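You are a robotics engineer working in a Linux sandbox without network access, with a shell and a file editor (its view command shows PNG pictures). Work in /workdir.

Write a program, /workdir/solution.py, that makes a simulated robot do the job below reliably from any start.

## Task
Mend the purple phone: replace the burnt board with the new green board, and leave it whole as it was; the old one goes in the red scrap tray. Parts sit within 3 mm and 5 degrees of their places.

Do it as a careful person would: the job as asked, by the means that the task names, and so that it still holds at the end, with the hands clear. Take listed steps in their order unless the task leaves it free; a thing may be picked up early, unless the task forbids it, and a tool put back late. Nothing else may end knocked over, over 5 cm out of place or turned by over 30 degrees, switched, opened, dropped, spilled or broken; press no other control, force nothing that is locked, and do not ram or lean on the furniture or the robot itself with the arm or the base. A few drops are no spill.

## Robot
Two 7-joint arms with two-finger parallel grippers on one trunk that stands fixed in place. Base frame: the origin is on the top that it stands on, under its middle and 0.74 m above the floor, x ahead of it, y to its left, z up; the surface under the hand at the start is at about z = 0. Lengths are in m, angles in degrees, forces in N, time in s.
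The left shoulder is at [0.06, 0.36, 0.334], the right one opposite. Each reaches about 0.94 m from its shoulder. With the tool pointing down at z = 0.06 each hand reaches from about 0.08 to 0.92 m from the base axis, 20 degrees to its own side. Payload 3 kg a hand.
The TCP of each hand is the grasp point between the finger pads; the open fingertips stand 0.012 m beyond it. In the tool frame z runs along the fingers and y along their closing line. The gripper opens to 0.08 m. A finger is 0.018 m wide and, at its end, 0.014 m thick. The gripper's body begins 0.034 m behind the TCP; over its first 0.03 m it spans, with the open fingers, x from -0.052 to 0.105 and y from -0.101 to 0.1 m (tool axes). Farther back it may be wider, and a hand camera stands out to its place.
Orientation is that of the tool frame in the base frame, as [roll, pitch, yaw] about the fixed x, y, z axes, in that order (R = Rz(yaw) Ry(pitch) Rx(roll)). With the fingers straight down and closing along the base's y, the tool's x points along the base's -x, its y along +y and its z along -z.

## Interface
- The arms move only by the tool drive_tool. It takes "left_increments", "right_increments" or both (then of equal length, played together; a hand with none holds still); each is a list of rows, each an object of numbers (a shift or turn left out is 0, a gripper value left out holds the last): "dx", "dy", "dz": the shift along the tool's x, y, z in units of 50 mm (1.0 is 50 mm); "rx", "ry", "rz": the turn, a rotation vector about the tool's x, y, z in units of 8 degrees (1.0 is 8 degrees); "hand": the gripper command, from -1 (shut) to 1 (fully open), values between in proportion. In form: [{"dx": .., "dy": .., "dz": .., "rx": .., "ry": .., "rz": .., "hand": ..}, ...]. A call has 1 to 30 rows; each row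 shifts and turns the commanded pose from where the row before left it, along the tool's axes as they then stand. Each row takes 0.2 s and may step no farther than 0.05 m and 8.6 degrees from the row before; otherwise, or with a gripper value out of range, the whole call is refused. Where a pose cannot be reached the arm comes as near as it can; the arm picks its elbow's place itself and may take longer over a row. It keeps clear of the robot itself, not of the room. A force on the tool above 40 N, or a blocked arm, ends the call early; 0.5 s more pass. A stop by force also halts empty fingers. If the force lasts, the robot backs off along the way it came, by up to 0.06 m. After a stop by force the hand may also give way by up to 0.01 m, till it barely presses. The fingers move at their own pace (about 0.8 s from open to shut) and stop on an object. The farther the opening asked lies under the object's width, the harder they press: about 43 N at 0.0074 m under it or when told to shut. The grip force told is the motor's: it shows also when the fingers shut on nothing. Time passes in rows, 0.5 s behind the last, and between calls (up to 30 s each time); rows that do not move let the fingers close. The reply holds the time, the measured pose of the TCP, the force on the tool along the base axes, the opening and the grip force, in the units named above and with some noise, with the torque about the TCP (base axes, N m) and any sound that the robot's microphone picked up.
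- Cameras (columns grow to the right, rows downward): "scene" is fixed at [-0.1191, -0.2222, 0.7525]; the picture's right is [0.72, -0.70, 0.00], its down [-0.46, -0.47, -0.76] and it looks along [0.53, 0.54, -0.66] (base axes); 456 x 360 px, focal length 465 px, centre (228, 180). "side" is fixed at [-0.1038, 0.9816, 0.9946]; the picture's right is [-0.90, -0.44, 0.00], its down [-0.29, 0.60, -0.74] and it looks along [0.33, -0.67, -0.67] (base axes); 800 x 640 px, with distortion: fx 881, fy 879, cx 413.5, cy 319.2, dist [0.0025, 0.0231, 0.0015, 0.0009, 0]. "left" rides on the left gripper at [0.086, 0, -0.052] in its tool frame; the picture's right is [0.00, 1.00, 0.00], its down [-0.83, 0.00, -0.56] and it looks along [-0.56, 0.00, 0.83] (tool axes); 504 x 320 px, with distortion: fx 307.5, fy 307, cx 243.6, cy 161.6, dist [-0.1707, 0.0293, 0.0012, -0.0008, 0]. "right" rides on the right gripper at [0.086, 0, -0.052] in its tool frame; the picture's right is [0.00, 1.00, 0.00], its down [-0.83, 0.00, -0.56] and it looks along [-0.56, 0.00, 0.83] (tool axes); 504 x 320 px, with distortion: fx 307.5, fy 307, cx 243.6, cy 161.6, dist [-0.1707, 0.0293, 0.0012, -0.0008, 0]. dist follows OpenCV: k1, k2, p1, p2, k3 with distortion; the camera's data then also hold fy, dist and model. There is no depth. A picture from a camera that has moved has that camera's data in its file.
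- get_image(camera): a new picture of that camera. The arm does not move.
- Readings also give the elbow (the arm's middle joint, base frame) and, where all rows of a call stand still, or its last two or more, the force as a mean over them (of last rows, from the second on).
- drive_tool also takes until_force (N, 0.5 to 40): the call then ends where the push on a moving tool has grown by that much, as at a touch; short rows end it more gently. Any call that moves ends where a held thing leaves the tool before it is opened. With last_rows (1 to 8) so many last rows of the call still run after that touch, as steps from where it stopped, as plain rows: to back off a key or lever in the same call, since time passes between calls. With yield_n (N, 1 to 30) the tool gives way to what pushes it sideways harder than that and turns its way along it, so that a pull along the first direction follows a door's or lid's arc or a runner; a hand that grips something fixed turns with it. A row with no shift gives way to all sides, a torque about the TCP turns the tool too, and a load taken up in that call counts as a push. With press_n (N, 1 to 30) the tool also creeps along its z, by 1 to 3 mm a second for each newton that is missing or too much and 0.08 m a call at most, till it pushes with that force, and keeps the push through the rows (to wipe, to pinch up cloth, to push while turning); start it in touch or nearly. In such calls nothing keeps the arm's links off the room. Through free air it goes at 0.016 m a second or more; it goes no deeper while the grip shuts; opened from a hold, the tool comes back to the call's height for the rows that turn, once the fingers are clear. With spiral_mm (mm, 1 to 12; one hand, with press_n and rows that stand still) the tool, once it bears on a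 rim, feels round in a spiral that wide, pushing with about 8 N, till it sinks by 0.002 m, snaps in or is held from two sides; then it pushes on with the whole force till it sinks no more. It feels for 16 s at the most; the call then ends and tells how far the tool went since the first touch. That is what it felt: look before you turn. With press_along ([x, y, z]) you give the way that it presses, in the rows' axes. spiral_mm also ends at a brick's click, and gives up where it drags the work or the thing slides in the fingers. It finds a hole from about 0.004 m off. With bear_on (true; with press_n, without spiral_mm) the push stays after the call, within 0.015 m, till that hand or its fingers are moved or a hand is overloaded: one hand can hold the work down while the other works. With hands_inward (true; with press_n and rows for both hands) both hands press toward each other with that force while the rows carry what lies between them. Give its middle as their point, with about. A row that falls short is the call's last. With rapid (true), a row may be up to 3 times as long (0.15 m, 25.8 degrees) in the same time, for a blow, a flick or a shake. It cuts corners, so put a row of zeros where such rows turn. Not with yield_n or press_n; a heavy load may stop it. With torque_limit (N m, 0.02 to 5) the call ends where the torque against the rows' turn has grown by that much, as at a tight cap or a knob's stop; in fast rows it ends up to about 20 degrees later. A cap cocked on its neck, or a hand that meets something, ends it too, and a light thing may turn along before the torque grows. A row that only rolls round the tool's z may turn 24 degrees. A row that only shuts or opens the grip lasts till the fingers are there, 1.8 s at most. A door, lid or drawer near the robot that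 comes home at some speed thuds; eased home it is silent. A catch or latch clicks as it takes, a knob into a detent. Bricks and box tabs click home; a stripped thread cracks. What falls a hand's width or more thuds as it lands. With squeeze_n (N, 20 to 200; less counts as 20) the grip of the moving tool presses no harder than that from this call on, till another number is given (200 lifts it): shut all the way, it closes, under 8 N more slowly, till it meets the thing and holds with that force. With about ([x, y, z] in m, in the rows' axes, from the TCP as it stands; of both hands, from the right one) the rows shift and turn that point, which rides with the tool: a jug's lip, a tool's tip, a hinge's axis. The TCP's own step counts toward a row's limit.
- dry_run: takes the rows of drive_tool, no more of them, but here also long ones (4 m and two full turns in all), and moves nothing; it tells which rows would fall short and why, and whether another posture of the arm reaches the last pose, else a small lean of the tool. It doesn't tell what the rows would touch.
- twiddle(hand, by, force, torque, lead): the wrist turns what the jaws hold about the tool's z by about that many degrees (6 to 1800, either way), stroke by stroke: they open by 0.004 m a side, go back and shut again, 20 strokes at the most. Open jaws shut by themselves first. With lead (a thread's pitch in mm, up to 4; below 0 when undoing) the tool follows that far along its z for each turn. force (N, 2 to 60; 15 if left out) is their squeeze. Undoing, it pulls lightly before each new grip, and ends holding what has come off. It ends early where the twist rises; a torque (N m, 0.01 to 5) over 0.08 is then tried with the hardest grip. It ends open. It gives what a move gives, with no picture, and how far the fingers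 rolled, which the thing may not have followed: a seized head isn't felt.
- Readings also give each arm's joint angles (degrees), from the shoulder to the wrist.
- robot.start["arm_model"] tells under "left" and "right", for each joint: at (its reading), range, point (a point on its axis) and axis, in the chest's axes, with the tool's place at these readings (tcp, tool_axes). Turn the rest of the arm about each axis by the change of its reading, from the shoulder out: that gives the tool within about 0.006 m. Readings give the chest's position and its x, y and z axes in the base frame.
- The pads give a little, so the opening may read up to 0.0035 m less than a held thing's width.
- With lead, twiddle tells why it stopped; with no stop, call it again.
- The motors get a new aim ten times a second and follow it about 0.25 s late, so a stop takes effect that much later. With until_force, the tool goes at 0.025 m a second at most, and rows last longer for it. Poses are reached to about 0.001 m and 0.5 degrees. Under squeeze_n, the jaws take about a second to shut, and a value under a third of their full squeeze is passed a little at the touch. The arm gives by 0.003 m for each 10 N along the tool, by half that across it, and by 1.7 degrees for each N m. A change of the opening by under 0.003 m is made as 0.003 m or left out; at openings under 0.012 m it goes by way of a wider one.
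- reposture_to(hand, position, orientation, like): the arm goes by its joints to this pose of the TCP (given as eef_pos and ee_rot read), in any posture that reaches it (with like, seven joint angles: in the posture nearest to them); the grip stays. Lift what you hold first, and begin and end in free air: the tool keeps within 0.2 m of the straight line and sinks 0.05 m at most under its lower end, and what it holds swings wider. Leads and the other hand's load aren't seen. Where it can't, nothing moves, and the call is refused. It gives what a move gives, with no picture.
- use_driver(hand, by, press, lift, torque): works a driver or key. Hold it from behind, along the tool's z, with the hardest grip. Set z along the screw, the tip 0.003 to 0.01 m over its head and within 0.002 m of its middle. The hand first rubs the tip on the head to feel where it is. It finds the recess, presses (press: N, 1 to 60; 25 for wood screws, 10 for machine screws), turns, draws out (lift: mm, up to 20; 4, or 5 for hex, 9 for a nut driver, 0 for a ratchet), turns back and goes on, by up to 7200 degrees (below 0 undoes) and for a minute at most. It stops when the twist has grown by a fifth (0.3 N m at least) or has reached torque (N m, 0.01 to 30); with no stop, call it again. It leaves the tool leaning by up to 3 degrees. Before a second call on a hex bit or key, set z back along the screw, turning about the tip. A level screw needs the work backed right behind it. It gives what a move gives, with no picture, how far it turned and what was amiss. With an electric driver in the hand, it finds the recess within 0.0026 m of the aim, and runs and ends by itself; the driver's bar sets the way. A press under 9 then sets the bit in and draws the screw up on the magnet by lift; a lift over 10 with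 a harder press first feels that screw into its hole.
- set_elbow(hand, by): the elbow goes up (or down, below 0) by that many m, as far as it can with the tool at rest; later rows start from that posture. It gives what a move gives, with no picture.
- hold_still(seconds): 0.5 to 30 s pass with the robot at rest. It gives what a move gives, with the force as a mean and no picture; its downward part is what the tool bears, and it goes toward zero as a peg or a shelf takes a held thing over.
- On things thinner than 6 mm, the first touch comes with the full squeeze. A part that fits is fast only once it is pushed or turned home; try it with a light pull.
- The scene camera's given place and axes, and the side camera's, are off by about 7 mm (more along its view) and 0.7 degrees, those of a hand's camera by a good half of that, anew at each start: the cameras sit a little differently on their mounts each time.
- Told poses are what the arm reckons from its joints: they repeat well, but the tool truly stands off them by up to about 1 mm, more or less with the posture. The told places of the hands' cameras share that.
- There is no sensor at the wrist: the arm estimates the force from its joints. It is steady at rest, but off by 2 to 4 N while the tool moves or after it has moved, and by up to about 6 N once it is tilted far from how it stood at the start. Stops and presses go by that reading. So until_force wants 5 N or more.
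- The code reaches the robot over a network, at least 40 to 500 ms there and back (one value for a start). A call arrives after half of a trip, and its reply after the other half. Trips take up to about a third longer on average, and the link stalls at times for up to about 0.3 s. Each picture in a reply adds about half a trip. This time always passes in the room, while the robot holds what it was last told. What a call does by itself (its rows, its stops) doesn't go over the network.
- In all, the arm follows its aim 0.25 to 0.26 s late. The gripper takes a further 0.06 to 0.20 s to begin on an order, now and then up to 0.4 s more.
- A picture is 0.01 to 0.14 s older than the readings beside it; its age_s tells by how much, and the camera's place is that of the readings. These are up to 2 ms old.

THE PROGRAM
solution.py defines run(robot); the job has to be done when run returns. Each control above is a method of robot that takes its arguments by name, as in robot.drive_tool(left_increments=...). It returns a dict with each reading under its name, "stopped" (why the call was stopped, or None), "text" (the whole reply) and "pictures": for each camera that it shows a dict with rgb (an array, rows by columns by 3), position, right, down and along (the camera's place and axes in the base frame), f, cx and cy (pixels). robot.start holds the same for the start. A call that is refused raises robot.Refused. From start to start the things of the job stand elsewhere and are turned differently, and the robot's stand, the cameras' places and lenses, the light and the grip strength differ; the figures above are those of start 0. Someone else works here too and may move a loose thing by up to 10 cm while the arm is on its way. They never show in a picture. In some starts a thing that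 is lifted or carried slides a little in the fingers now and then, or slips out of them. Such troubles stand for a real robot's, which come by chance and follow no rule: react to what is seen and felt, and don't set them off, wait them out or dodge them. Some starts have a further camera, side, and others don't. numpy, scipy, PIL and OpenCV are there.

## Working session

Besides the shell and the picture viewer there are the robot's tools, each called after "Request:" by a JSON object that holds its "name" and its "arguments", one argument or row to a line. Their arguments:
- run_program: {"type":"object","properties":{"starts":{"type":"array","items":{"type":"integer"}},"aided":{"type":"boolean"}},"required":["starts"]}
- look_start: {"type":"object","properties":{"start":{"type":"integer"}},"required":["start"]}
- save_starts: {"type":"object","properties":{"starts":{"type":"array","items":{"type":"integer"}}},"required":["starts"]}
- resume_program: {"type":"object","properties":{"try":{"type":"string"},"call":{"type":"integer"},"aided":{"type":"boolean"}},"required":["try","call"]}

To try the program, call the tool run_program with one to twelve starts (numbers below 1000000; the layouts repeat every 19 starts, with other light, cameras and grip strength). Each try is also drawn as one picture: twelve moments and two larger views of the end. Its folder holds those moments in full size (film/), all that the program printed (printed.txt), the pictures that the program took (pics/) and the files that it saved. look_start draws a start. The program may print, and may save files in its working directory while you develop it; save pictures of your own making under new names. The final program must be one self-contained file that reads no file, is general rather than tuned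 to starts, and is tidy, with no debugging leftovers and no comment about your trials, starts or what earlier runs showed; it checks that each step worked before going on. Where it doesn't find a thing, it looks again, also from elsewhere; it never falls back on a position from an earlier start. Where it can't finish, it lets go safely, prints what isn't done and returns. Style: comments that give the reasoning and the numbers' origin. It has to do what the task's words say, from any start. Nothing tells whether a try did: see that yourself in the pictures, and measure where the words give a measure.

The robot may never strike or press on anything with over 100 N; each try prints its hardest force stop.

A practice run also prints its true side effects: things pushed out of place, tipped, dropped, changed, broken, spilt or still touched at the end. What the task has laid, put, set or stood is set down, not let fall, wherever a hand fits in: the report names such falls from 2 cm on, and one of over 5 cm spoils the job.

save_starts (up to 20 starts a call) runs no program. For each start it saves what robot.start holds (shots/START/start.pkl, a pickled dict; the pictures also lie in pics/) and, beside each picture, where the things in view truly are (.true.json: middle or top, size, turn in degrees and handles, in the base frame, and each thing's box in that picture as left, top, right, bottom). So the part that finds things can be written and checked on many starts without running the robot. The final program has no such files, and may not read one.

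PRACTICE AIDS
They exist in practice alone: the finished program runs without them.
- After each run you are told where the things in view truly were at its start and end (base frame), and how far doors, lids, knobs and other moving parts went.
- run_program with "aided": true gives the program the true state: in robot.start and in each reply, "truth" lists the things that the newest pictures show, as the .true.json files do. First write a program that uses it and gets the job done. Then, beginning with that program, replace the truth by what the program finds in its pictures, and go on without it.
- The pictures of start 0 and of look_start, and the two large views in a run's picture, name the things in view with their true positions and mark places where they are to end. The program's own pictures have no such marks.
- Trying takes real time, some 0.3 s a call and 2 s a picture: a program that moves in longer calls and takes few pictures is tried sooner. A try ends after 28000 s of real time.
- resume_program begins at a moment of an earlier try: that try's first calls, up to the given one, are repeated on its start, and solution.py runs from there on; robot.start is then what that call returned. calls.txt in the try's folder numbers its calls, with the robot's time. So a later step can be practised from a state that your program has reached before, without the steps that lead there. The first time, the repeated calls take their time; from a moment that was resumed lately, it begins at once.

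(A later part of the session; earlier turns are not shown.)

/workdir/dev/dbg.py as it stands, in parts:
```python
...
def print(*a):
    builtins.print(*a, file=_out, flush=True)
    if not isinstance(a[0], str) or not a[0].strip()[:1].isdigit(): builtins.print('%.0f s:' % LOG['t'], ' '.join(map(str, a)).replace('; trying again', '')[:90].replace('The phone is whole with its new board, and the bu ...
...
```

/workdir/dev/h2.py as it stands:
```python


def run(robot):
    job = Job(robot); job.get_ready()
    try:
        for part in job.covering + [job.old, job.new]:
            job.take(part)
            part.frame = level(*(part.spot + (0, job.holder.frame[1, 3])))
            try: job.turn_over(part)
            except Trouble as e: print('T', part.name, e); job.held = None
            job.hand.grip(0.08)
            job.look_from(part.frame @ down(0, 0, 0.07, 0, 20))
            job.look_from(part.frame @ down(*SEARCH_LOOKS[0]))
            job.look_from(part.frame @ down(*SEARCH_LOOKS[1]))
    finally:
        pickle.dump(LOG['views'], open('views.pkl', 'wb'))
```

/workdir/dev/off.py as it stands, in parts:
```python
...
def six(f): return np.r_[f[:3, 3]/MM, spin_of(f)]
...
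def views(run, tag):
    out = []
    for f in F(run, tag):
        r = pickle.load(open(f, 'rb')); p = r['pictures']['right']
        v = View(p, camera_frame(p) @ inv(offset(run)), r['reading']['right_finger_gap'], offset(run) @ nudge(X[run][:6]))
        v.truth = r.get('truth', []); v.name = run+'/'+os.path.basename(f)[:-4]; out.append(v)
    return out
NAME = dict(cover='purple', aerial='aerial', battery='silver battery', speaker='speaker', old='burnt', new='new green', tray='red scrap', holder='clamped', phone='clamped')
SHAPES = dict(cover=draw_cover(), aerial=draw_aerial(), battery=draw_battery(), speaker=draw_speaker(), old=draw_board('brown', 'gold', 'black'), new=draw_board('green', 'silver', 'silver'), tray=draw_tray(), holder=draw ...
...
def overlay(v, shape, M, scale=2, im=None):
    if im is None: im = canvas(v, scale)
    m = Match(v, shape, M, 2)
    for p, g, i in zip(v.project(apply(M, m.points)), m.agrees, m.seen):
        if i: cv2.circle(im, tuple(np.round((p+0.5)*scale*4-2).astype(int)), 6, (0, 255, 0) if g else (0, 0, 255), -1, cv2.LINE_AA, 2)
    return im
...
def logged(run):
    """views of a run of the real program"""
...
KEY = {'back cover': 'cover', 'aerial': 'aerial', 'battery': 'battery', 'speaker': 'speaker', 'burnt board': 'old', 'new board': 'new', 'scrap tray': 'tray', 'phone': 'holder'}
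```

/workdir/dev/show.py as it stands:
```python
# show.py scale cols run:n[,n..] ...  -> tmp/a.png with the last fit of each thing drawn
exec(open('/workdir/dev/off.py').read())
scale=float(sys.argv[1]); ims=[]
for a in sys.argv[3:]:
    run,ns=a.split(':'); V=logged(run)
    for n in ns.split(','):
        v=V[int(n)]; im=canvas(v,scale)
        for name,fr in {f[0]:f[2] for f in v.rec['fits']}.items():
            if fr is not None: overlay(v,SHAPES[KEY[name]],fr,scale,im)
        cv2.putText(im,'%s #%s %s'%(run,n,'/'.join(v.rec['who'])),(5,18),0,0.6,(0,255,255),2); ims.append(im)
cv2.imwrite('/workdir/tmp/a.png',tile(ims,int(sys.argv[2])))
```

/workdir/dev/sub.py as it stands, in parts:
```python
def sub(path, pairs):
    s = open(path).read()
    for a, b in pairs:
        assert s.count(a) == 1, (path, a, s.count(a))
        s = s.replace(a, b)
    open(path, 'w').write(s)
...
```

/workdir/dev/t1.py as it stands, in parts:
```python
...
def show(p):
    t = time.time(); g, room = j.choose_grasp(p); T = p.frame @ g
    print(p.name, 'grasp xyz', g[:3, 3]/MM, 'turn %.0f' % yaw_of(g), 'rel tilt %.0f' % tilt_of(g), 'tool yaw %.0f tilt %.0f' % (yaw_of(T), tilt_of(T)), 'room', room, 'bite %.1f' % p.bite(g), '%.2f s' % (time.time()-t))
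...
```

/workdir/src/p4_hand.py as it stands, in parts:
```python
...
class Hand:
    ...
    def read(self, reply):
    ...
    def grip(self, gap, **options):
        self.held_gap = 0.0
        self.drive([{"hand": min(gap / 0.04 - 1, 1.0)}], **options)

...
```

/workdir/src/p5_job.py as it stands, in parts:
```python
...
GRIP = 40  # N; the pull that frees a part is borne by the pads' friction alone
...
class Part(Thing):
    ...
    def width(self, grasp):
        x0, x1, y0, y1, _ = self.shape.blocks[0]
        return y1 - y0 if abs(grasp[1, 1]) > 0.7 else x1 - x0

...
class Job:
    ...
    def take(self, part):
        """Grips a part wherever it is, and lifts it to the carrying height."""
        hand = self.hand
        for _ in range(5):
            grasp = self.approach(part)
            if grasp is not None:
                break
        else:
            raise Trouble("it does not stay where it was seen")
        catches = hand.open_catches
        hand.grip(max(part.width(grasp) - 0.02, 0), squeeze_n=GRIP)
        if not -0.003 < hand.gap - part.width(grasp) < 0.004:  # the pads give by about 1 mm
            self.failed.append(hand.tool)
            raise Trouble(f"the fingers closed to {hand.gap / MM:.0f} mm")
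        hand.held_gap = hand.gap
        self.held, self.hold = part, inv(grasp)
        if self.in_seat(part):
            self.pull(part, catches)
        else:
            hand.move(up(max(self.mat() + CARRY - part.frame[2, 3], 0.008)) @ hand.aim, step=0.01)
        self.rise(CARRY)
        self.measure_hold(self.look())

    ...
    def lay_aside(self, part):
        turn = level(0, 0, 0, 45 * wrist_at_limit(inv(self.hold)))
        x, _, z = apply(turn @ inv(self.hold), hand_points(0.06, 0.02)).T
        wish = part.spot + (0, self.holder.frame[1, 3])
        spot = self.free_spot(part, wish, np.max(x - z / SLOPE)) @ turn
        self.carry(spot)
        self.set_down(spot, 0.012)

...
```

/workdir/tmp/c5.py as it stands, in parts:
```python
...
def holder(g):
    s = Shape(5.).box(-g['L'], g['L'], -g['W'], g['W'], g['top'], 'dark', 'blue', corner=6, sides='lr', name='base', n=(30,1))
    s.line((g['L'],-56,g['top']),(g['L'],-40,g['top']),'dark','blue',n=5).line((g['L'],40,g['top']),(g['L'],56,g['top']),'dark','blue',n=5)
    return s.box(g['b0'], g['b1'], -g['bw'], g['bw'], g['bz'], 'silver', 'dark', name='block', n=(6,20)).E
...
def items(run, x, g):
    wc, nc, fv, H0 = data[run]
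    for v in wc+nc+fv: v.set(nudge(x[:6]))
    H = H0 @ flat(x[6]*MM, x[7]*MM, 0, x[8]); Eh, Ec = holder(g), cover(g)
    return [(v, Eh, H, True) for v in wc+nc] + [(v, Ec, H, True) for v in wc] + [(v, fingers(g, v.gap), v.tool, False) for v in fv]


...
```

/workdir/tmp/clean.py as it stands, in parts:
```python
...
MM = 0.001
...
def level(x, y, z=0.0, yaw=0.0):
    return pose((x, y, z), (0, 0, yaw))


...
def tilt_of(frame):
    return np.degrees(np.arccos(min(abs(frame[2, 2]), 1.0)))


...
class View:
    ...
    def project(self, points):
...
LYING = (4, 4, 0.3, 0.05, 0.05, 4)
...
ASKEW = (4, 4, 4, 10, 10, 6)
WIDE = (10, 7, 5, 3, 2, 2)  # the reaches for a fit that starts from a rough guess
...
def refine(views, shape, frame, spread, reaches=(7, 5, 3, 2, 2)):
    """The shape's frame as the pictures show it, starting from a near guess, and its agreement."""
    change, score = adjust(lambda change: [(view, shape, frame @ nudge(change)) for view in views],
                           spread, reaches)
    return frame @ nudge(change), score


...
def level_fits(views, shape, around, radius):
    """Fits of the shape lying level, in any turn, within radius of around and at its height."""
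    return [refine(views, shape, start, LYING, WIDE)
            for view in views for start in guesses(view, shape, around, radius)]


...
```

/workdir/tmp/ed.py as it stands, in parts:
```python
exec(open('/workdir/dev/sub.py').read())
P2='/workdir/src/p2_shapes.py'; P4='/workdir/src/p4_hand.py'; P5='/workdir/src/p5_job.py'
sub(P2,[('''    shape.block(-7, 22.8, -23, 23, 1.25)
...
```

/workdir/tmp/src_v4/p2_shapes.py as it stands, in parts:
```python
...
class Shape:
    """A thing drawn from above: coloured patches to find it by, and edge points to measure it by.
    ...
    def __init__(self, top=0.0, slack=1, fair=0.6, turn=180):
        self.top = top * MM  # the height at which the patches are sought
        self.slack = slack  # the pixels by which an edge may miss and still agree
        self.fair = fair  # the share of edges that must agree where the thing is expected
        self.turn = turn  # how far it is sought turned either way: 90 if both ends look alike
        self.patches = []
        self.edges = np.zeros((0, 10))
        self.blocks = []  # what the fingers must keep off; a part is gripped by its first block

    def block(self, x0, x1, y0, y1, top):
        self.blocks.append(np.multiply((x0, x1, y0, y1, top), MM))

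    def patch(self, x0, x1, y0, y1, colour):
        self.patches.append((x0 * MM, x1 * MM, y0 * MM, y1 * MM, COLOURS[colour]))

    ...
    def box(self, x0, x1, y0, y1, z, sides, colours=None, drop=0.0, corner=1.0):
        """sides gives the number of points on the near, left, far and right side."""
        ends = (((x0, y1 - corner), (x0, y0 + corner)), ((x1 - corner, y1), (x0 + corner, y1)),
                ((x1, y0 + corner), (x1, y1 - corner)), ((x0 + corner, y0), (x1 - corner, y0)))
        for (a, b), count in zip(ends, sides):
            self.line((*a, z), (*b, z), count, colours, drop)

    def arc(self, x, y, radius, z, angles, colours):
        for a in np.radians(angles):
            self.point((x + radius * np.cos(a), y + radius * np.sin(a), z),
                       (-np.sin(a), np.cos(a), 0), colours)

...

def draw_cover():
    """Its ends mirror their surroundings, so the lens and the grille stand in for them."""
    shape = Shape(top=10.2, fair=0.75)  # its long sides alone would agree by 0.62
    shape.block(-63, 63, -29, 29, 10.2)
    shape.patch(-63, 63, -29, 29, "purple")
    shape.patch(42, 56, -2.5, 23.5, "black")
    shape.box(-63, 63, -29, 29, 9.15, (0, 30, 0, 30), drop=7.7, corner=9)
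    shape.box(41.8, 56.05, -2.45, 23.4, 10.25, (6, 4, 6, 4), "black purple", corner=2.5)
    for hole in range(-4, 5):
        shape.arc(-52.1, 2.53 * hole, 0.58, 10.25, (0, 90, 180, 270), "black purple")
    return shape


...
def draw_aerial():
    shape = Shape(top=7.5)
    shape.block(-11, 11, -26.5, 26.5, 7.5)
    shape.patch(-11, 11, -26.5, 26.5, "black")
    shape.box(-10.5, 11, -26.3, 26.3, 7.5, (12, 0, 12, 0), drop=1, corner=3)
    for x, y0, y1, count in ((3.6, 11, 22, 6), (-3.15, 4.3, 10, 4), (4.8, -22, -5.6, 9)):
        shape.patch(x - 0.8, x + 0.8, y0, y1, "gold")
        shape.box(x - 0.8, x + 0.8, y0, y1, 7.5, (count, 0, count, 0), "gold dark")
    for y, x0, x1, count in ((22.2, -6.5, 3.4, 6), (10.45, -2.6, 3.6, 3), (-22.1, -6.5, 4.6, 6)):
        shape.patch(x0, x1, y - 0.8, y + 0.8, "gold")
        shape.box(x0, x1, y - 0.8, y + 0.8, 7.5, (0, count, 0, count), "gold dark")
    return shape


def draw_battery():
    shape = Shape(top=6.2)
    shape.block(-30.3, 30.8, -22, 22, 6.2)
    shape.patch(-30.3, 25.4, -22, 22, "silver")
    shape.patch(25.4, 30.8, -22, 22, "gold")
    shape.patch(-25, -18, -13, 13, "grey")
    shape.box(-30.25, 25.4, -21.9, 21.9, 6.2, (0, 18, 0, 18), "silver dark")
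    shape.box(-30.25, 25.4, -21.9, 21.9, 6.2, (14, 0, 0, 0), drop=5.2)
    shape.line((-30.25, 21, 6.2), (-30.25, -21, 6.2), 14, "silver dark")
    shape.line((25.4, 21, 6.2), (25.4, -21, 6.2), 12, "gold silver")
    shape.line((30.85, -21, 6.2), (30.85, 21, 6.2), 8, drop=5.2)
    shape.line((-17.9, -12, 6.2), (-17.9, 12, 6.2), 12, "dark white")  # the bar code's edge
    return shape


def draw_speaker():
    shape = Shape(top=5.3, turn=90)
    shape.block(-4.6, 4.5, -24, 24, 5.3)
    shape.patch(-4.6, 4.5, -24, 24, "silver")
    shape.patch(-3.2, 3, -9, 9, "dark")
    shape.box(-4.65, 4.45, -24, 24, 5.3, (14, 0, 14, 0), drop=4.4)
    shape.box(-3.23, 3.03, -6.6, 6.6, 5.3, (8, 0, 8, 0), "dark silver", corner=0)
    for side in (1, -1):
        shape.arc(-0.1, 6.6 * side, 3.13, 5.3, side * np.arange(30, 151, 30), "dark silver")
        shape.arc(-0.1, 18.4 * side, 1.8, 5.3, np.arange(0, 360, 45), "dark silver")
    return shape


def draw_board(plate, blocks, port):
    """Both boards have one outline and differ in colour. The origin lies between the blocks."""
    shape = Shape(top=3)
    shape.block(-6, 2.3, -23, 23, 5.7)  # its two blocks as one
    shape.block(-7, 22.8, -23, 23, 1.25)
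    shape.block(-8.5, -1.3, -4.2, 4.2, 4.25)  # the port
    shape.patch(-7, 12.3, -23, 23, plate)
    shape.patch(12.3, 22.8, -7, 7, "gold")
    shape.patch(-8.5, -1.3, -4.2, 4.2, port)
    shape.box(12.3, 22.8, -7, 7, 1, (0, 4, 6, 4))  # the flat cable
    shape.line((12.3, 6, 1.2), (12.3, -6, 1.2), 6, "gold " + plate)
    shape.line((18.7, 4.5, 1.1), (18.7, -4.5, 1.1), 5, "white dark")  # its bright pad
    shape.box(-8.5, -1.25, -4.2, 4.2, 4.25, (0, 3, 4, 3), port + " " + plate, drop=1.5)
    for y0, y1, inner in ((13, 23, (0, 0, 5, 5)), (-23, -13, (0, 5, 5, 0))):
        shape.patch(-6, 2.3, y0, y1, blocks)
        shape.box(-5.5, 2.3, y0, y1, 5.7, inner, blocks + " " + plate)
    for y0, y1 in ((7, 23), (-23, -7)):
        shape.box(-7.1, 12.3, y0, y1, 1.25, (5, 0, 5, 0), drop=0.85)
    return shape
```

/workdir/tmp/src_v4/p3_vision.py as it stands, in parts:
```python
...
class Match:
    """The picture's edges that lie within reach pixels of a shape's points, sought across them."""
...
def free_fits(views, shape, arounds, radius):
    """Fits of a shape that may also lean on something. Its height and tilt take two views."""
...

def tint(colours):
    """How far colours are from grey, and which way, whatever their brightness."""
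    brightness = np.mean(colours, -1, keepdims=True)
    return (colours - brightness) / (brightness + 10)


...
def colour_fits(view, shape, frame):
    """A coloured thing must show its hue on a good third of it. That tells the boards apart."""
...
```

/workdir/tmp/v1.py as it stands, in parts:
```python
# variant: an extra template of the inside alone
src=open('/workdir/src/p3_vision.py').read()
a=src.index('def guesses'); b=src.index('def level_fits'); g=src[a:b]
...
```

Request:
{"name": "run_program", "arguments": {
  "starts": [0,7],
  "aided": true
}}

```text
start 0: the program crashed; ended at 379 s after 210 calls; force stops 0; side effects: ph speaker is still touched; picture: runs/046_start0/film.png
truly, at the start (base frame, m): new green board middle [0.239, 0.234, 0.016], turned -79.0 degrees; purple back cover middle [0.325, 0.1, 0.035], turned -90.0 degrees; scrap top [0.38, 0.255, 0.004], turned -90.0 degrees; leaflet middle [0.582, 0.171, 0.133], turned -93.0 degrees; red scrap tray middle [0.38, 0.255, 0.01], turned -90.0 degrees; clamped phone middle [0.329, 0.1, 0.019], turned -90.0 degrees; port board rest middle [0.237, 0.234, 0.007], turned -79.0 degrees
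truly, at the end (base frame, m): 
190 s: T aerial the left hand did not get hold of it
Traceback (most recent call last):
  File "solution.py", line 1557, in run
    try: job.turn_over(part)
         ~~~~~~~~~~~~~^^^^^^
  File "solution.py", line 1277, in turn_over
    goal = spot @ self.hand_over(part)
                  ~~~~~~~~~~~~~~^^^^^^
  File "solution.py", line 1311, in hand_over
    left.grip(width - 0.02, squeeze_n=GRIP)
    ~~~~~~~~~^^^^^^^^^^^^^^^^^^^^^^^^^^^^^^
  File "solution.py", line 732, in grip
    self.drive([{"hand": min(gap / 0.04 - 1, 1.0)}], **options)
    ~~~~~~~~~~^^^^^^^^^^^^^^^^^^^^^^^^^^^^^^^^^^^^^^^^^^^^^^^^^
  File "solution.py", line 675, in drive
    stopped = self.call("drive_tool", **{self.side + "_increments": rows}, **options)["stopped"]
              ~~~~~~~~~^^^^^^^^^^^^^^^^^^^^^^^^^^^^^^^^^^^^^^^^^^^^^^^^^^^^^^^^^^^^^^
  File "solution.py", line 1481, in call
    r = _call(self, control, **kw)
  File "solution.py", line 666, in call
    reply = getattr(self.robot, control)(**arguments)
Refused: -1.2725 is not a number from -1 to 1

start 7: the program crashed; ended at 326 s after 212 calls; force stops 0; side effects: ph speaker is still touched; picture: runs/046_start7/film.png
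truly, at the start (base frame, m): new green board middle [0.231, 0.19, 0.016], turned -52.0 degrees; purple back cover middle [0.325, 0.05, 0.035], turned -90.0 degrees; scrap top [0.38, 0.205, 0.004], turned -90.0 degrees; leaflet middle [0.571, -0.005, 0.133], turned -84.0 degrees; red scrap tray middle [0.38, 0.205, 0.01], turned -90.0 degrees
truly, at the end (base frame, m): 
Traceback (most recent call last):
  File "solution.py", line 1557, in run
    try: job.turn_over(part)
         ~~~~~~~~~~~~~^^^^^^
  File "solution.py", line 1277, in turn_over
    goal = spot @ self.hand_over(part)
                  ~~~~~~~~~~~~~~^^^^^^
  File "solution.py", line 1311, in hand_over
    left.grip(width - 0.02, squeeze_n=GRIP)
    ~~~~~~~~~^^^^^^^^^^^^^^^^^^^^^^^^^^^^^^
  File "solution.py", line 732, in grip
    self.drive([{"hand": min(gap / 0.04 - 1, 1.0)}], **options)
    ~~~~~~~~~~^^^^^^^^^^^^^^^^^^^^^^^^^^^^^^^^^^^^^^^^^^^^^^^^^
  File "solution.py", line 675, in drive
    stopped = self.call("drive_tool", **{self.side + "_increments": rows}, **options)["stopped"]
              ~~~~~~~~~^^^^^^^^^^^^^^^^^^^^^^^^^^^^^^^^^^^^^^^^^^^^^^^^^^^^^^^^^^^^^^
  File "solution.py", line 1481, in call
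    r = _call(self, control, **kw)
  File "solution.py", line 666, in call
    reply = getattr(self.robot, control)(**arguments)
Refused: -1.2725 is not a number from -1 to 1
```

```bash
cd /workdir; for r in 046_start0 046_start7; do grep -E "left gap|left hand|hand_over|thud" runs/$r/log.txt | cut -c1-230; done; python dev/show.py 1.0 3 046_start0:18,19 046_start7:19,20,21,22,27,28,29
```

```text
  64.6   #11 turn_over/hand_over see back cover 1.00 [380.6 2.0 190.1 yaw -19.8 tilt 89.6] d [ 0.2 -0.  -0.3  0.  -0.1 -0. ] T ([0.379, -0.006, 0.189], -22.0, 90)
  78.3 left gap 0.057 0.058 [1.6 2.8 5. ] [2.7 1.2 0.4] [39.4, 11.4, -10.7, 155.2, 118.9, 85.5, -76.9] [23.2, 12.5, 1.9, 152.1, 114.0, 82.8, -76.2]
 101.0     stop: stopped in row 12 (left hand): the force on the tool changed by as much as was asked; the  [359.9 -115.5 13.8 yaw 0.2 tilt 0.6] F [0.6 1.7 2.4] gap 0.057
 156.0   #19 turn_over/hand_over see aerial 1.00 [381.0 1.8 190.5 yaw -170.7 tilt 89.8] d [ 0.  -0.  -0.1  0.  -0.1  0. ]
 170.0 left gap 0.0021 0.022 [1.7 3.3 5.6] [ 1.8  0.6 -0.2] [31.8, 12.9, -5.6, 151.6, 115.8, 84.1, -165.3] [31.5, 12.6, -6.5, 152.1, 114.5, 84.5, -76.1]
T aerial the left hand did not get hold of it
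 191.0     heard: thud -> open 2
 254.4   #27 turn_over/hand_over see battery 0.78 [379.8 3.6 190.4 yaw 41.4 tilt 89.8] d [-0.8 -0.1 -1.9 -0.   0.3  0.2]
 268.8 left gap 0.0597 0.0611 [0.5 2.5 5.4] [ 2.7  0.  -0.8] [32.3, 12.8, -6.5, 152.0, 115.8, 84.8, -165.7] [39.9, 13.0, -14.7, 152.3, 115.6, 86.2, -75.1]
 288.7     stop: stopped in row 2 (left hand): the force on the tool changed by as much as was asked; the c [389.9 -20.4 19.6 yaw -89.9 tilt 0.4] F [0.4 0.1 2.5] gap 0.0597
 290.7     stop: stopped in row 6 (left hand): the force on the tool changed by as much as was asked; the c [390.2 -20.8 19.5 yaw -89.9 tilt 0.2] F [-0.2  1.5  1.3] gap 0.0597
 346.4   #35 turn_over/hand_over see speaker 0.79 [381.1 1.7 190.1 yaw 19.4 tilt 89.5] d [-0.  -0.  -0.3 -0.1  0.   0.3]
  54.2   #11 turn_over/hand_over see back cover 0.97 [380.6 1.6 191.8 yaw -15.5 tilt 89.8] d [ 0.1 -0.  -0.4  0.   0.1  0. ] T ([0.38, -0.005, 0.19], -37.0, 90)
  67.3 left gap 0.0572 0.058 [-1.7 -0.7  2. ] [ 3.7 -0.7  3.1] [43.5, 10.8, -14.5, 155.5, 119.4, 85.3, -76.0] [28.2, 12.6, -3.0, 152.1, 114.5, 83.9, -75.6]
 135.9   #19 turn_over/hand_over see aerial 1.00 [381.0 1.1 192.3 yaw 28.7 tilt 89.9] d [ 0.   0.1 -0.1  0.  -0.1 -0. ]
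 148.7 left gap 0.0212 0.022 [-2.2 -0.9 -0.3] [ 3.4 -2.   4.5] [32.1, 12.6, -5.7, 151.7, 116.3, 84.3, -165.7] [29.8, 12.8, -5.0, 151.9, 113.9, 84.6, -75.4]
 169.2     stop: stopped in row 13 (left hand): the force on the tool changed by as much as was asked; the  [315.4 -70.9 12.1 yaw -89.9 tilt 0.1] F [-0.3  0.5  0.2] gap 0.0212
 215.8   #27 turn_over/hand_over see battery 0.85 [380.5 2.2 192.7 yaw -16.0 tilt 89.8] d [ 0.7  0.3 -0.6  0.   0.1 -0.1]
 228.4 left gap 0.0598 0.0611 [-2.  -0.4  1.9] [ 3.5 -1.8  2.8] [30.6, 12.5, -4.6, 151.8, 115.4, 84.3, -165.3] [32.1, 12.5, -6.5, 152.3, 115.2, 84.4, -75.5]
 248.9     stop: stopped in row 13 (left hand): the force on the tool changed by as much as was asked; the  [390.6 -70.2 12.8 yaw -90.1 tilt 0.5] F [-1.2 -1.8  0.1] gap 0.0598
 296.4   #35 turn_over/hand_over see speaker 0.81 [380.5 1.1 192.8 yaw 107.9 tilt 90.0] d [-0.  -0.   0.  -0.   0.   0.1]
```

View /workdir/tmp/a.png

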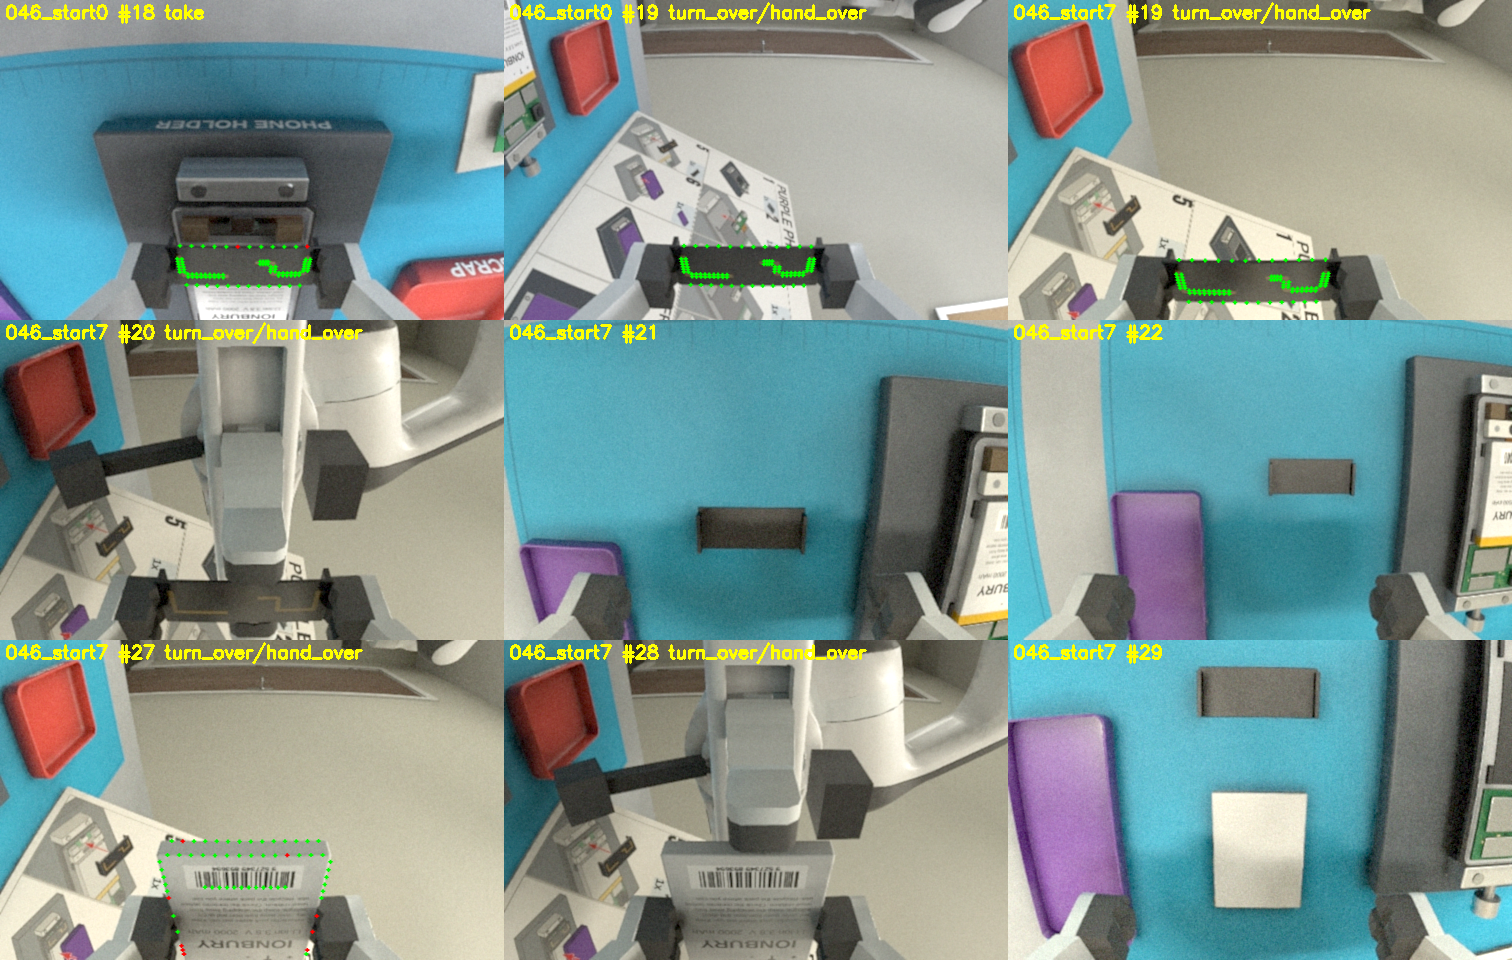

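```bash
cd /workdir; cat > tmp/edit.py <<'E'
exec(open('/workdir/dev/sub.py').read())
sub('/workdir/src/p4_hand.py', [('min(gap / 0.04 - 1, 1.0)','float(np.clip(gap / 0.04 - 1, -1, 1))')])
sub('/workdir/src/p5_job.py', [('hand.grip(max(part.width(grasp) - 0.02, 0), squeeze_n=GRIP)','hand.grip(part.width(grasp) - 0.02, squeeze_n=GRIP)')])
sub('/workdir/dev/h2.py', [("            job.take(part)\n","            job.take(part)\n            if part in job.covering[:3]: job.lay_aside(part); continue\n"),("(part.spot + (0, job.holder.frame[1, 3]))","(part.spot + (0, job.holder.frame[1, 3] - 0.1 * (part is not job.covering[3])))")])
E
python tmp/edit.py; dev/build.sh dev/h2.py
```

```text
1464 tmp/clean.py
```

Request:
{"name": "run_program", "arguments": {
  "starts": [0],
  "aided": true
}}

```text
start 0: the program ran to its end; ended at 416 s after 242 calls; force stops 0; side effects: none; picture: runs/047_start0/film.png
truly, at the start (base frame, m): new green board middle [0.239, 0.234, 0.016], turned -79.0 degrees; purple back cover middle [0.325, 0.1, 0.035], turned -90.0 degrees; scrap top [0.38, 0.255, 0.004], turned -90.0 degrees; leaflet middle [0.582, 0.171, 0.133], turned -93.0 degrees; red scrap tray middle [0.38, 0.255, 0.01], turned -90.0 degrees; clamped phone middle [0.329, 0.1, 0.019], turned -90.0 degrees; port board rest middle [0.237, 0.234, 0.007], turned -79.0 degrees
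truly, at the end (base frame, m):
```

```bash
cd /workdir; grep -E "left gap|left hand|hand_over|thud|^T " runs/047_start0/log.txt | cut -c1-130; python - <<'E'
exec(open('/workdir/dev/off.py').read())
V=logged('047_start0'); print([(n,v.rec['who']) for n,v in V.items() if n>22])
E
```

```text
 155.5   #26 turn_over/hand_over see speaker 0.86 [380.1 2.5 190.8 yaw -74.5 tilt 89.9] d [ 0.2 -0.  -0.2  0.   0.  -0.1] T ([0.37
 169.6 left gap 0.0082 0.0091 [0.  2.1 3.5] [ 2.4  0.1 -0.5] [121.4, -78.1, -100.3, 148.9, 85.7, 15.6, -178.2] [25.7, 12.5, -0.5, 
 193.7     stop: stopped in row 13 (left hand): the force on the tool changed by as much as was asked; the  [269.4 -20.4 13.3 yaw 
 250.2   #34 turn_over/hand_over see burnt board 0.79 [380.5 2.3 190.8 yaw -25.5 tilt 89.5] d [ 0.7 -0.1 -0.5 -0.   0.2 -0. ] T ([
 264.3 left gap 0.0302 0.0313 [0.3 4.6 4.1] [ 2.8  1.1 -1.5] [30.8, 13.7, -5.4, 150.7, 114.9, 85.0, -164.9] [33.1, 12.4, -7.8, 152
 287.1     stop: stopped in row 13 (left hand): the force on the tool changed by as much as was asked; the  [282.3 -100.3 13.1 yaw
 345.4   #42 turn_over/hand_over see new board 0.97 [381.3 2.0 191.1 yaw -22.4 tilt 89.7] d [ 0.3  0.  -0.3 -0.   0.  -0.1] T ([0.
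 359.6 left gap 0.0302 0.0313 [-0.4  4.6  4.4] [ 2.9 -0.1 -1.4] [29.7, 13.8, -4.3, 150.5, 114.9, 84.7, -165.1] [31.4, 12.4, -6.3, 
 382.7     stop: stopped in row 13 (left hand): the force on the tool changed by as much as was asked; the  [397.2 -235.6 13.3 yaw
[(23, ['take', 'approach']), (24, ['take', 'approach']), (25, ['take']), (26, ['turn_over', 'hand_over']), (27, ['turn_over', 'hand_over']), (28, []), (29, []), (30, []), (31, ['take', 'approach']), (32, ['take', 'approach']), (33, ['take']), (34, ['turn_over', 'hand_over']), (35, ['turn_over', 'hand_over']), (36, []), (37, []), (38, []), (39, ['take', 'approach']), (40, ['take', 'approach']), (41, ['take']), (42, ['turn_over', 'hand_over']), (43, ['turn_over', 'hand_over']), (44, []), (45, []), (46, [])]
```

```bash
cd /workdir; python dev/show.py 1.0 3 047_start0:27,28,29,35,36,37,43,44,45
```

```text
(no output)
```

View /workdir/tmp/a.png

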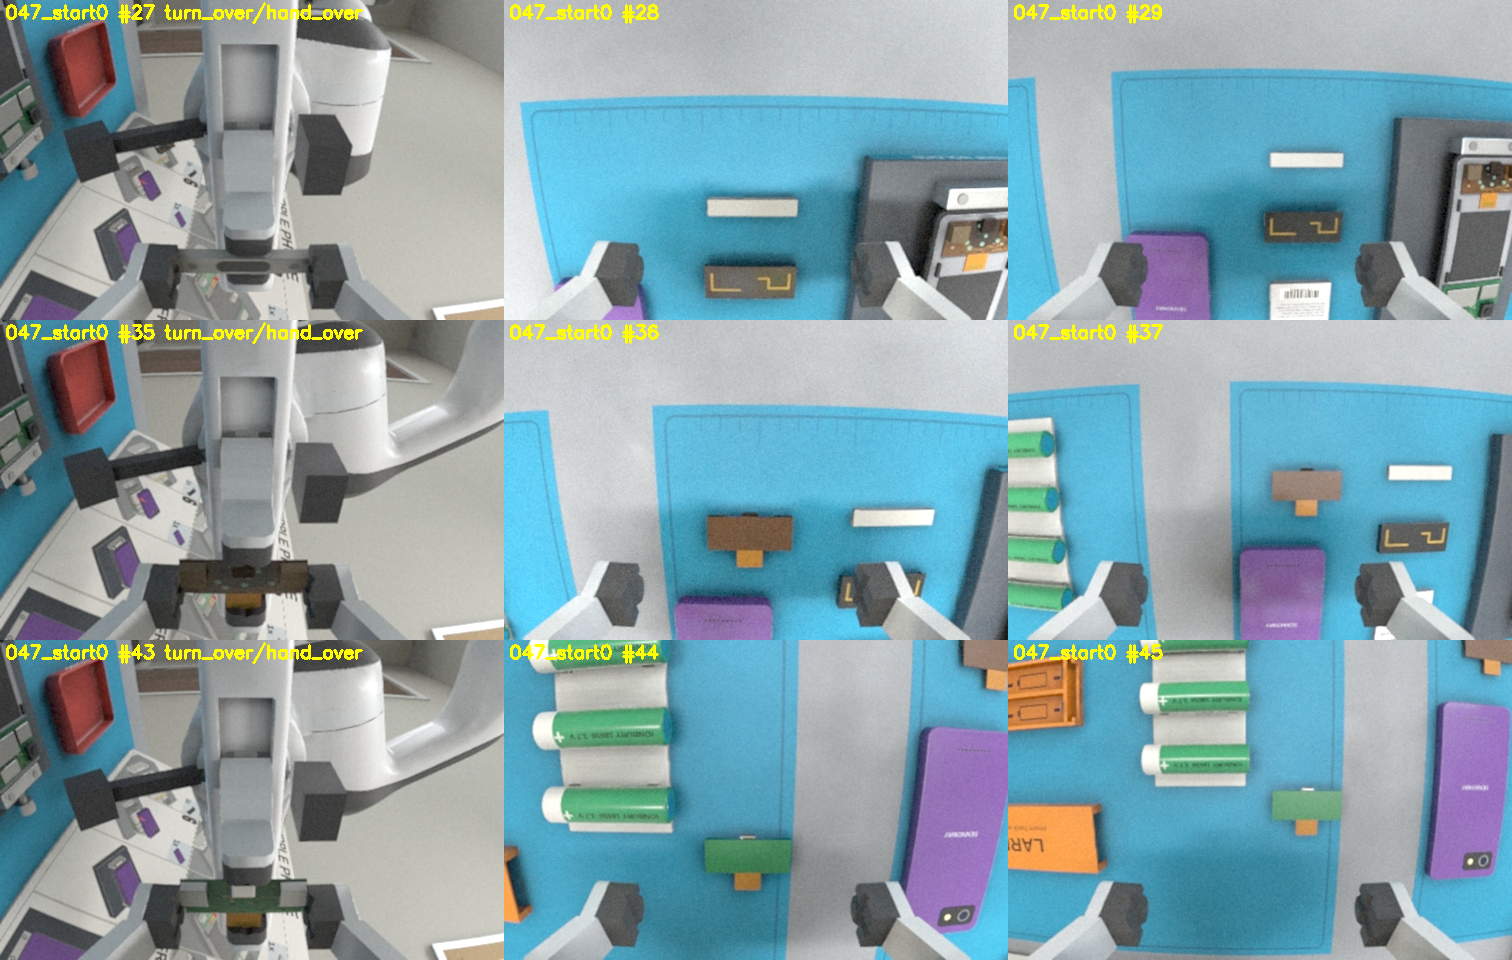

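```bash
cd /workdir; cat > tmp/edit.py <<'E'
exec(open('/workdir/dev/sub.py').read())
sub('/workdir/src/p2_shapes.py', [
('''        self.blocks = []  # what the fingers must keep off; a part is gripped by its first block
''','''        self.blocks = []  # what the fingers must keep off; a part is gripped by its first block
        self.underside = None  # for a part, the drawing of it lying upside down
'''),
('''def draw_cover():
''','''def draw_underside(x0, x1, y1, top, colour, floor=None):
    """Any part's underside is a plain oblong. floor is its height where it is not at the top."""
    shape = Shape(top=top, turn=90)
    shape.block(x0, x1, -y1, y1, top)
    shape.patch(x0, x1, -y1, y1, colour)
    shape.box(x0, x1, -y1, y1, floor or top, (16, 0, 16, 0), drop=(floor or top) - 1, corner=4)
    shape.box(x0, x1, -y1, y1, top, (0, 12, 0, 12), drop=top - 1, corner=(x1 - x0) / 10)
    return shape


def draw_cover():
'''),
('''        shape.arc(-52.1, 2.53 * hole, 0.58, 10.25, (0, 90, 180, 270), "black purple")
''','''        shape.arc(-52.1, 2.53 * hole, 0.58, 10.25, (0, 90, 180, 270), "black purple")
    shape.underside = draw_underside(-63, 63, 29, 10.2, "purple")
'''),
('''        shape.box(x0, x1, y - 0.8, y + 0.8, 7.5, (0, count, 0, count), "gold dark")
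''','''        shape.box(x0, x1, y - 0.8, y + 0.8, 7.5, (0, count, 0, count), "gold dark")
    shape.underside = draw_underside(-11, 11, 26.5, 7.5, "black", floor=1.2)  # it is a bridge
'''),
('''"dark white")  # the bar code's edge
''','''"dark white")  # the bar code's edge
    shape.underside = draw_underside(-30.3, 30.8, 22, 6.2, "silver")
'''),
('''        shape.arc(-0.1, 18.4 * side, 1.8, 5.3, np.arange(0, 360, 45), "dark silver")
''','''        shape.arc(-0.1, 18.4 * side, 1.8, 5.3, np.arange(0, 360, 45), "dark silver")
    shape.underside = draw_underside(-4.6, 4.5, 24, 5.3, "silver")
'''),
('''        shape.box(-7.1, 12.3, y0, y1, 1.25, (5, 0, 5, 0), drop=0.85)
    return shape
''','''        shape.box(-7.1, 12.3, y0, y1, 1.25, (5, 0, 5, 0), drop=0.85)

    under = shape.underside = Shape(top=5.7)  # it then rests on its blocks
    under.block(-7, 12.3, -23, 23, 5.7)
    under.block(-8.5, 22.8, -7, 7, 5.7)
    under.patch(-7, 12.3, -23, 23, plate)
    under.patch(12.3, 22.8, -7, 7, "gold")
    under.box(-7.1, 12.3, -23, 23, 5.7, (16, 8, 16, 8), drop=1)
    under.box(12.3, 22.8, -7, 7, 5.7, (0, 6, 8, 6), "gold blue")
    return shape
''')])
sub('/workdir/src/p3_vision.py', [
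('''def tint(colours):
''','''def marks_show(views, shape, frame):
    """Whether a part lies face up, by the edges inside its outline: a quarter or more must show."""
    x0, x1, y0, y1, _ = shape.underside.patches[0]
    x, y = shape.edges[:, :2].T
    inside = (x0 + MM < x) & (x < x1 - MM) & (y0 + MM < y) & (y < y1 - MM)
    matches = [Match(view, shape, frame, 2) for view in views]
    return sum(match.agrees[inside].sum() for match in matches) / max(sum(match.seen[inside].sum() for match in matches), 1)


def tint(colours):
''')])
E
python tmp/edit.py; cat > dev/u1.py <<'E'
# offline: face / underside decision on logged search pairs
exec(open('/workdir/dev/off.py').read())
from multiprocessing import Pool
def pairs(run):
    V=logged(run); ns=sorted(V); out=[]; i=0
    while i<len(ns)-1:
        a,b=V[ns[i]],V[ns[i+1]]
        if a.rec['who'][-1:]==['hunt'] and b.rec['who'][-1:]==['hunt']:
            f=[f for f in a.rec['fits'] if f[0] not in ('phone','scrap tray')]
            if f: out.append((run,ns[i],KEY[f[-1][0]]))
            i+=2
        else: i+=1
    return out
def job(a):
    run,n,k=a; V=logged(run); views=[V[n],V[n+1]]; place=views[1].tool[:2,3]-(-0.01,0.035)
    ar=[level(*place,h) for h in (0,0.0135,0.034)]; face=SHAPES[k]; res=[]
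    for sh in (face,face.underside):
        fits=[f for f in free_fits(views,sh,ar,0.11) if colour_fits(views[0],sh,f[0])]
        res.append(max(fits,key=score_of) if fits else (np.eye(4),0))
    tr=[t for t in views[0].truth if NAME[k] in t['name']]
    d=[norm((r[0]@level(0.007*(k in('old','new')),0))[:2,3]-tr[0]['centre'][:2])/MM if tr else -1 for r in res]
    return '%-13s #%-3d %-8s face %.2f marks %.2f d %3.0f | under %.2f d %3.0f z %4.1f tilt %2.0f | true tilt %s'%(run,n,k,res[0][1],marks_show(views,face,res[0][0]),d[0],res[1][1],d[1],res[1][0][2,3]/MM,tilt_of(res[1][0]),tr[0]['tilt'] if tr else '-')
if __name__=='__main__':
    jobs=[]
    for a in sys.argv[1:]:
        if ':' in a: run,n,k=a.split(':'); jobs.append((run,int(n),k))
        else: jobs+=pairs(a)
    with Pool(2) as p:
        for r in p.imap(job,jobs): print(r,flush=True)
E
export OMP_NUM_THREADS=1 OPENBLAS_NUM_THREADS=1; time python dev/u1.py 041_start301:37:new 041_start301:39:new 047_start0:29:speaker 047_start0:37:old 047_start0:45:new 046_start7:14:cover 046_start0:14:cover 046_start7:22:aerial 046_start7:30:battery 046_start7:30:aerial 046_start7:30:cover
```

```text
041_start301  #37  new      face 0.49 marks 0.00 d   0 | under 1.00 d   0 z  0.1 tilt  0 | true tilt 180
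041_start301  #39  new      face 0.50 marks 0.02 d   0 | under 0.97 d   0 z  0.4 tilt  0 | true tilt 180
047_start0    #29  speaker  face 0.64 marks 0.64 d  -1 | under 0.92 d  -1 z  0.2 tilt 31 | true tilt -
047_start0    #37  old      face 0.49 marks 0.02 d  -1 | under 1.00 d  -1 z -0.3 tilt  0 | true tilt -
047_start0    #45  new      face 0.50 marks 0.02 d   1 | under 0.99 d   1 z -0.1 tilt  0 | true tilt 180
046_start7    #14  cover    face 0.49 marks 0.14 d  -1 | under 0.88 d  -1 z -5.7 tilt  2 | true tilt -
046_start0    #14  cover    face 0.54 marks 0.00 d  -1 | under 0.85 d  -1 z -4.7 tilt  0 | true tilt -
046_start7    #22  aerial   face 0.38 marks 0.33 d  -1 | under 0.94 d  -1 z -0.2 tilt  4 | true tilt -
046_start7    #30  battery  face 0.72 marks 0.04 d  -1 | under 0.99 d  -1 z -0.4 tilt  0 | true tilt -
046_start7    #30  aerial   face 0.45 marks 0.39 d  -1 | under 0.85 d  -1 z -0.0 tilt  0 | true tilt -
046_start7    #30  cover    face 0.57 marks 0.26 d  -1 | under 0.85 d  -1 z -6.1 tilt  1 | true tilt -
real	2m21.780s
user	4m21.349s
sys	0m2.916s
```

```bash
cd /workdir; cat > tmp/u2.py <<'E'
exec(open('/workdir/dev/off.py').read())
ims=[]
for run,n,k in (('047_start0',29,'speaker'),('046_start7',14,'cover'),('046_start7',22,'aerial')):
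    V=logged(run); views=[V[n],V[n+1]]; place=views[1].tool[:2,3]-(-0.01,0.035); sh=SHAPES[k].underside
    f,s=max(level_fits(views,sh,level(*place,0),0.05),key=score_of); print(k,s,six(f))
    for v in views+[V[n-1]]:
        im=overlay(v,sh,f,3); c=(v.project(f[:3,3])*3).astype(int); h=230
        im=cv2.copyMakeBorder(im,h,h,h,h,0); ims.append(im[c[1]:c[1]+2*h,c[0]:c[0]+2*h][(0 if k=='cover' else 130):(2*h if k=='cover' else 330)])
cv2.imwrite('tmp/a.png',np.vstack([np.hstack(ims[i:i+3]) for i in (0,3,6)]))
E
python tmp/u2.py
```

```text
speaker 0.875 [269.97 -18.51  -0.32  -0.    -0.     0.53]
cover 0.49107142857142855 [ 387.   -165.51   -0.07   -0.     -0.      0.34]
aerial 0.9285714285714286 [313.3  -68.27  -0.02  -0.    -0.    -1.06]
```

View /workdir/tmp/a.png

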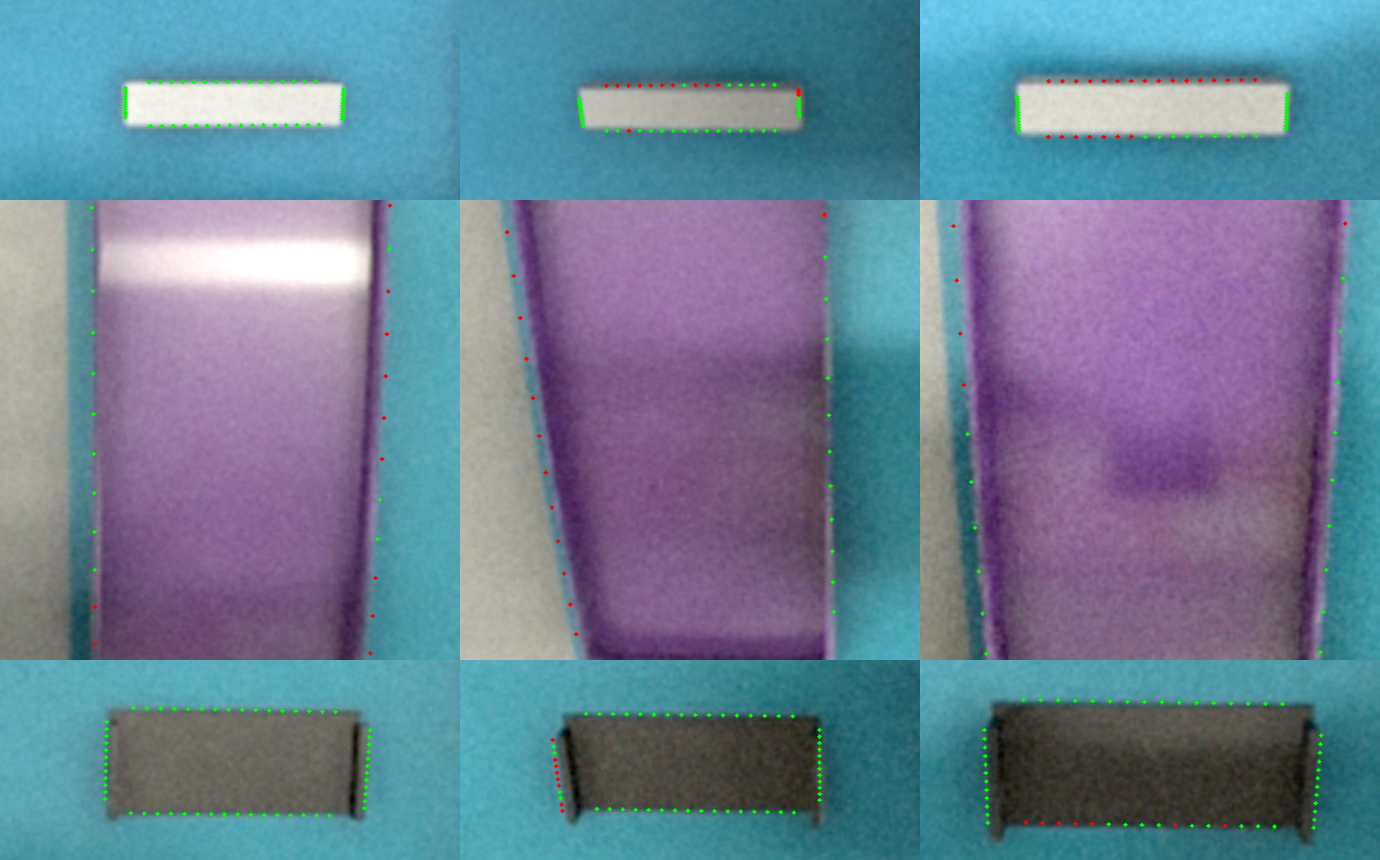

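```bash
cd /workdir; cat > tmp/u3.py <<'E'
exec(open('/workdir/dev/off.py').read())
for top in (10.2,9.2,8.2,7):
  for slack in (1,1.5):
    sh=draw_underside(-63,63,29,top,'purple'); sh.slack=slack; out=[]
    for run,n in (('046_start7',14),('046_start0',14),('045_start0',13),('046_start7',30)):
        V=logged(run); views=[V[n],V[n+1]]
        t={'046_start7':(385,-165),'046_start0':(385,-115),'045_start0':(385,-115)}[run]
        f,s=max([refine(views,sh,level((t[0]+dx)*MM,(t[1]+dy)*MM),LYING,WIDE) for dx in (-3,3) for dy in (-2,2)],key=score_of)
        g,r=refine(views,sh,f,ASKEW,WIDE)
        out.append('%.2f (%.1f %.1f) free %.2f z %.1f'%(s,*f[:2,3]/MM,r,g[2,3]/MM))
    print(top,slack,' | '.join(out))
E
python tmp/u3.py
```

```text
10.2 1 0.50 (387.0 -165.6) free 0.71 z -3.3 | 0.53 (384.6 -115.2) free 0.88 z -4.6 | 0.54 (385.2 -114.9) free 0.88 z -6.1 | 0.62 (386.4 -165.3) free 0.90 z -5.9
10.2 1.5 0.65 (387.0 -165.6) free 0.90 z -3.3 | 0.61 (384.1 -115.4) free 0.96 z -4.6 | 0.56 (385.1 -114.9) free 0.87 z -6.1 | 0.58 (386.4 -165.1) free 0.91 z -5.9
9.2 1 0.71 (384.9 -165.0) free 0.71 z -2.4 | 0.78 (383.6 -115.2) free 0.89 z -3.7 | 0.56 (385.0 -114.7) free 0.88 z -5.1 | 0.60 (386.2 -164.8) free 0.86 z -5.2
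9.2 1.5 0.88 (384.9 -165.0) free 0.91 z -2.4 | 0.73 (383.6 -115.2) free 0.96 z -3.8 | 0.66 (385.0 -114.9) free 0.88 z -5.1 | 0.70 (386.2 -164.9) free 0.91 z -5.2
8.2 1 0.56 (386.8 -165.3) free 0.77 z -1.3 | 0.77 (384.0 -115.2) free 0.92 z -3.1 | 0.79 (384.8 -114.9) free 0.88 z -4.1 | 0.67 (386.0 -165.1) free 0.83 z -4.3
8.2 1.5 0.63 (386.8 -165.3) free 0.91 z -1.3 | 0.88 (384.0 -115.2) free 0.98 z -3.1 | 0.90 (384.9 -114.9) free 0.89 z -4.1 | 0.71 (386.0 -165.1) free 0.86 z -4.3
7 1 0.73 (386.5 -165.2) free 0.78 z -0.2 | 0.79 (384.6 -115.3) free 0.94 z -2.3 | 0.88 (384.9 -115.0) free 0.87 z -2.9 | 0.88 (385.8 -165.4) free 0.69 z -3.3
7 1.5 0.88 (386.5 -165.2) free 0.90 z -0.2 | 0.84 (384.7 -115.3) free 0.96 z -2.3 | 0.92 (384.9 -114.9) free 0.88 z -3.0 | 0.94 (385.8 -165.4) free 0.86 z -3.3
```

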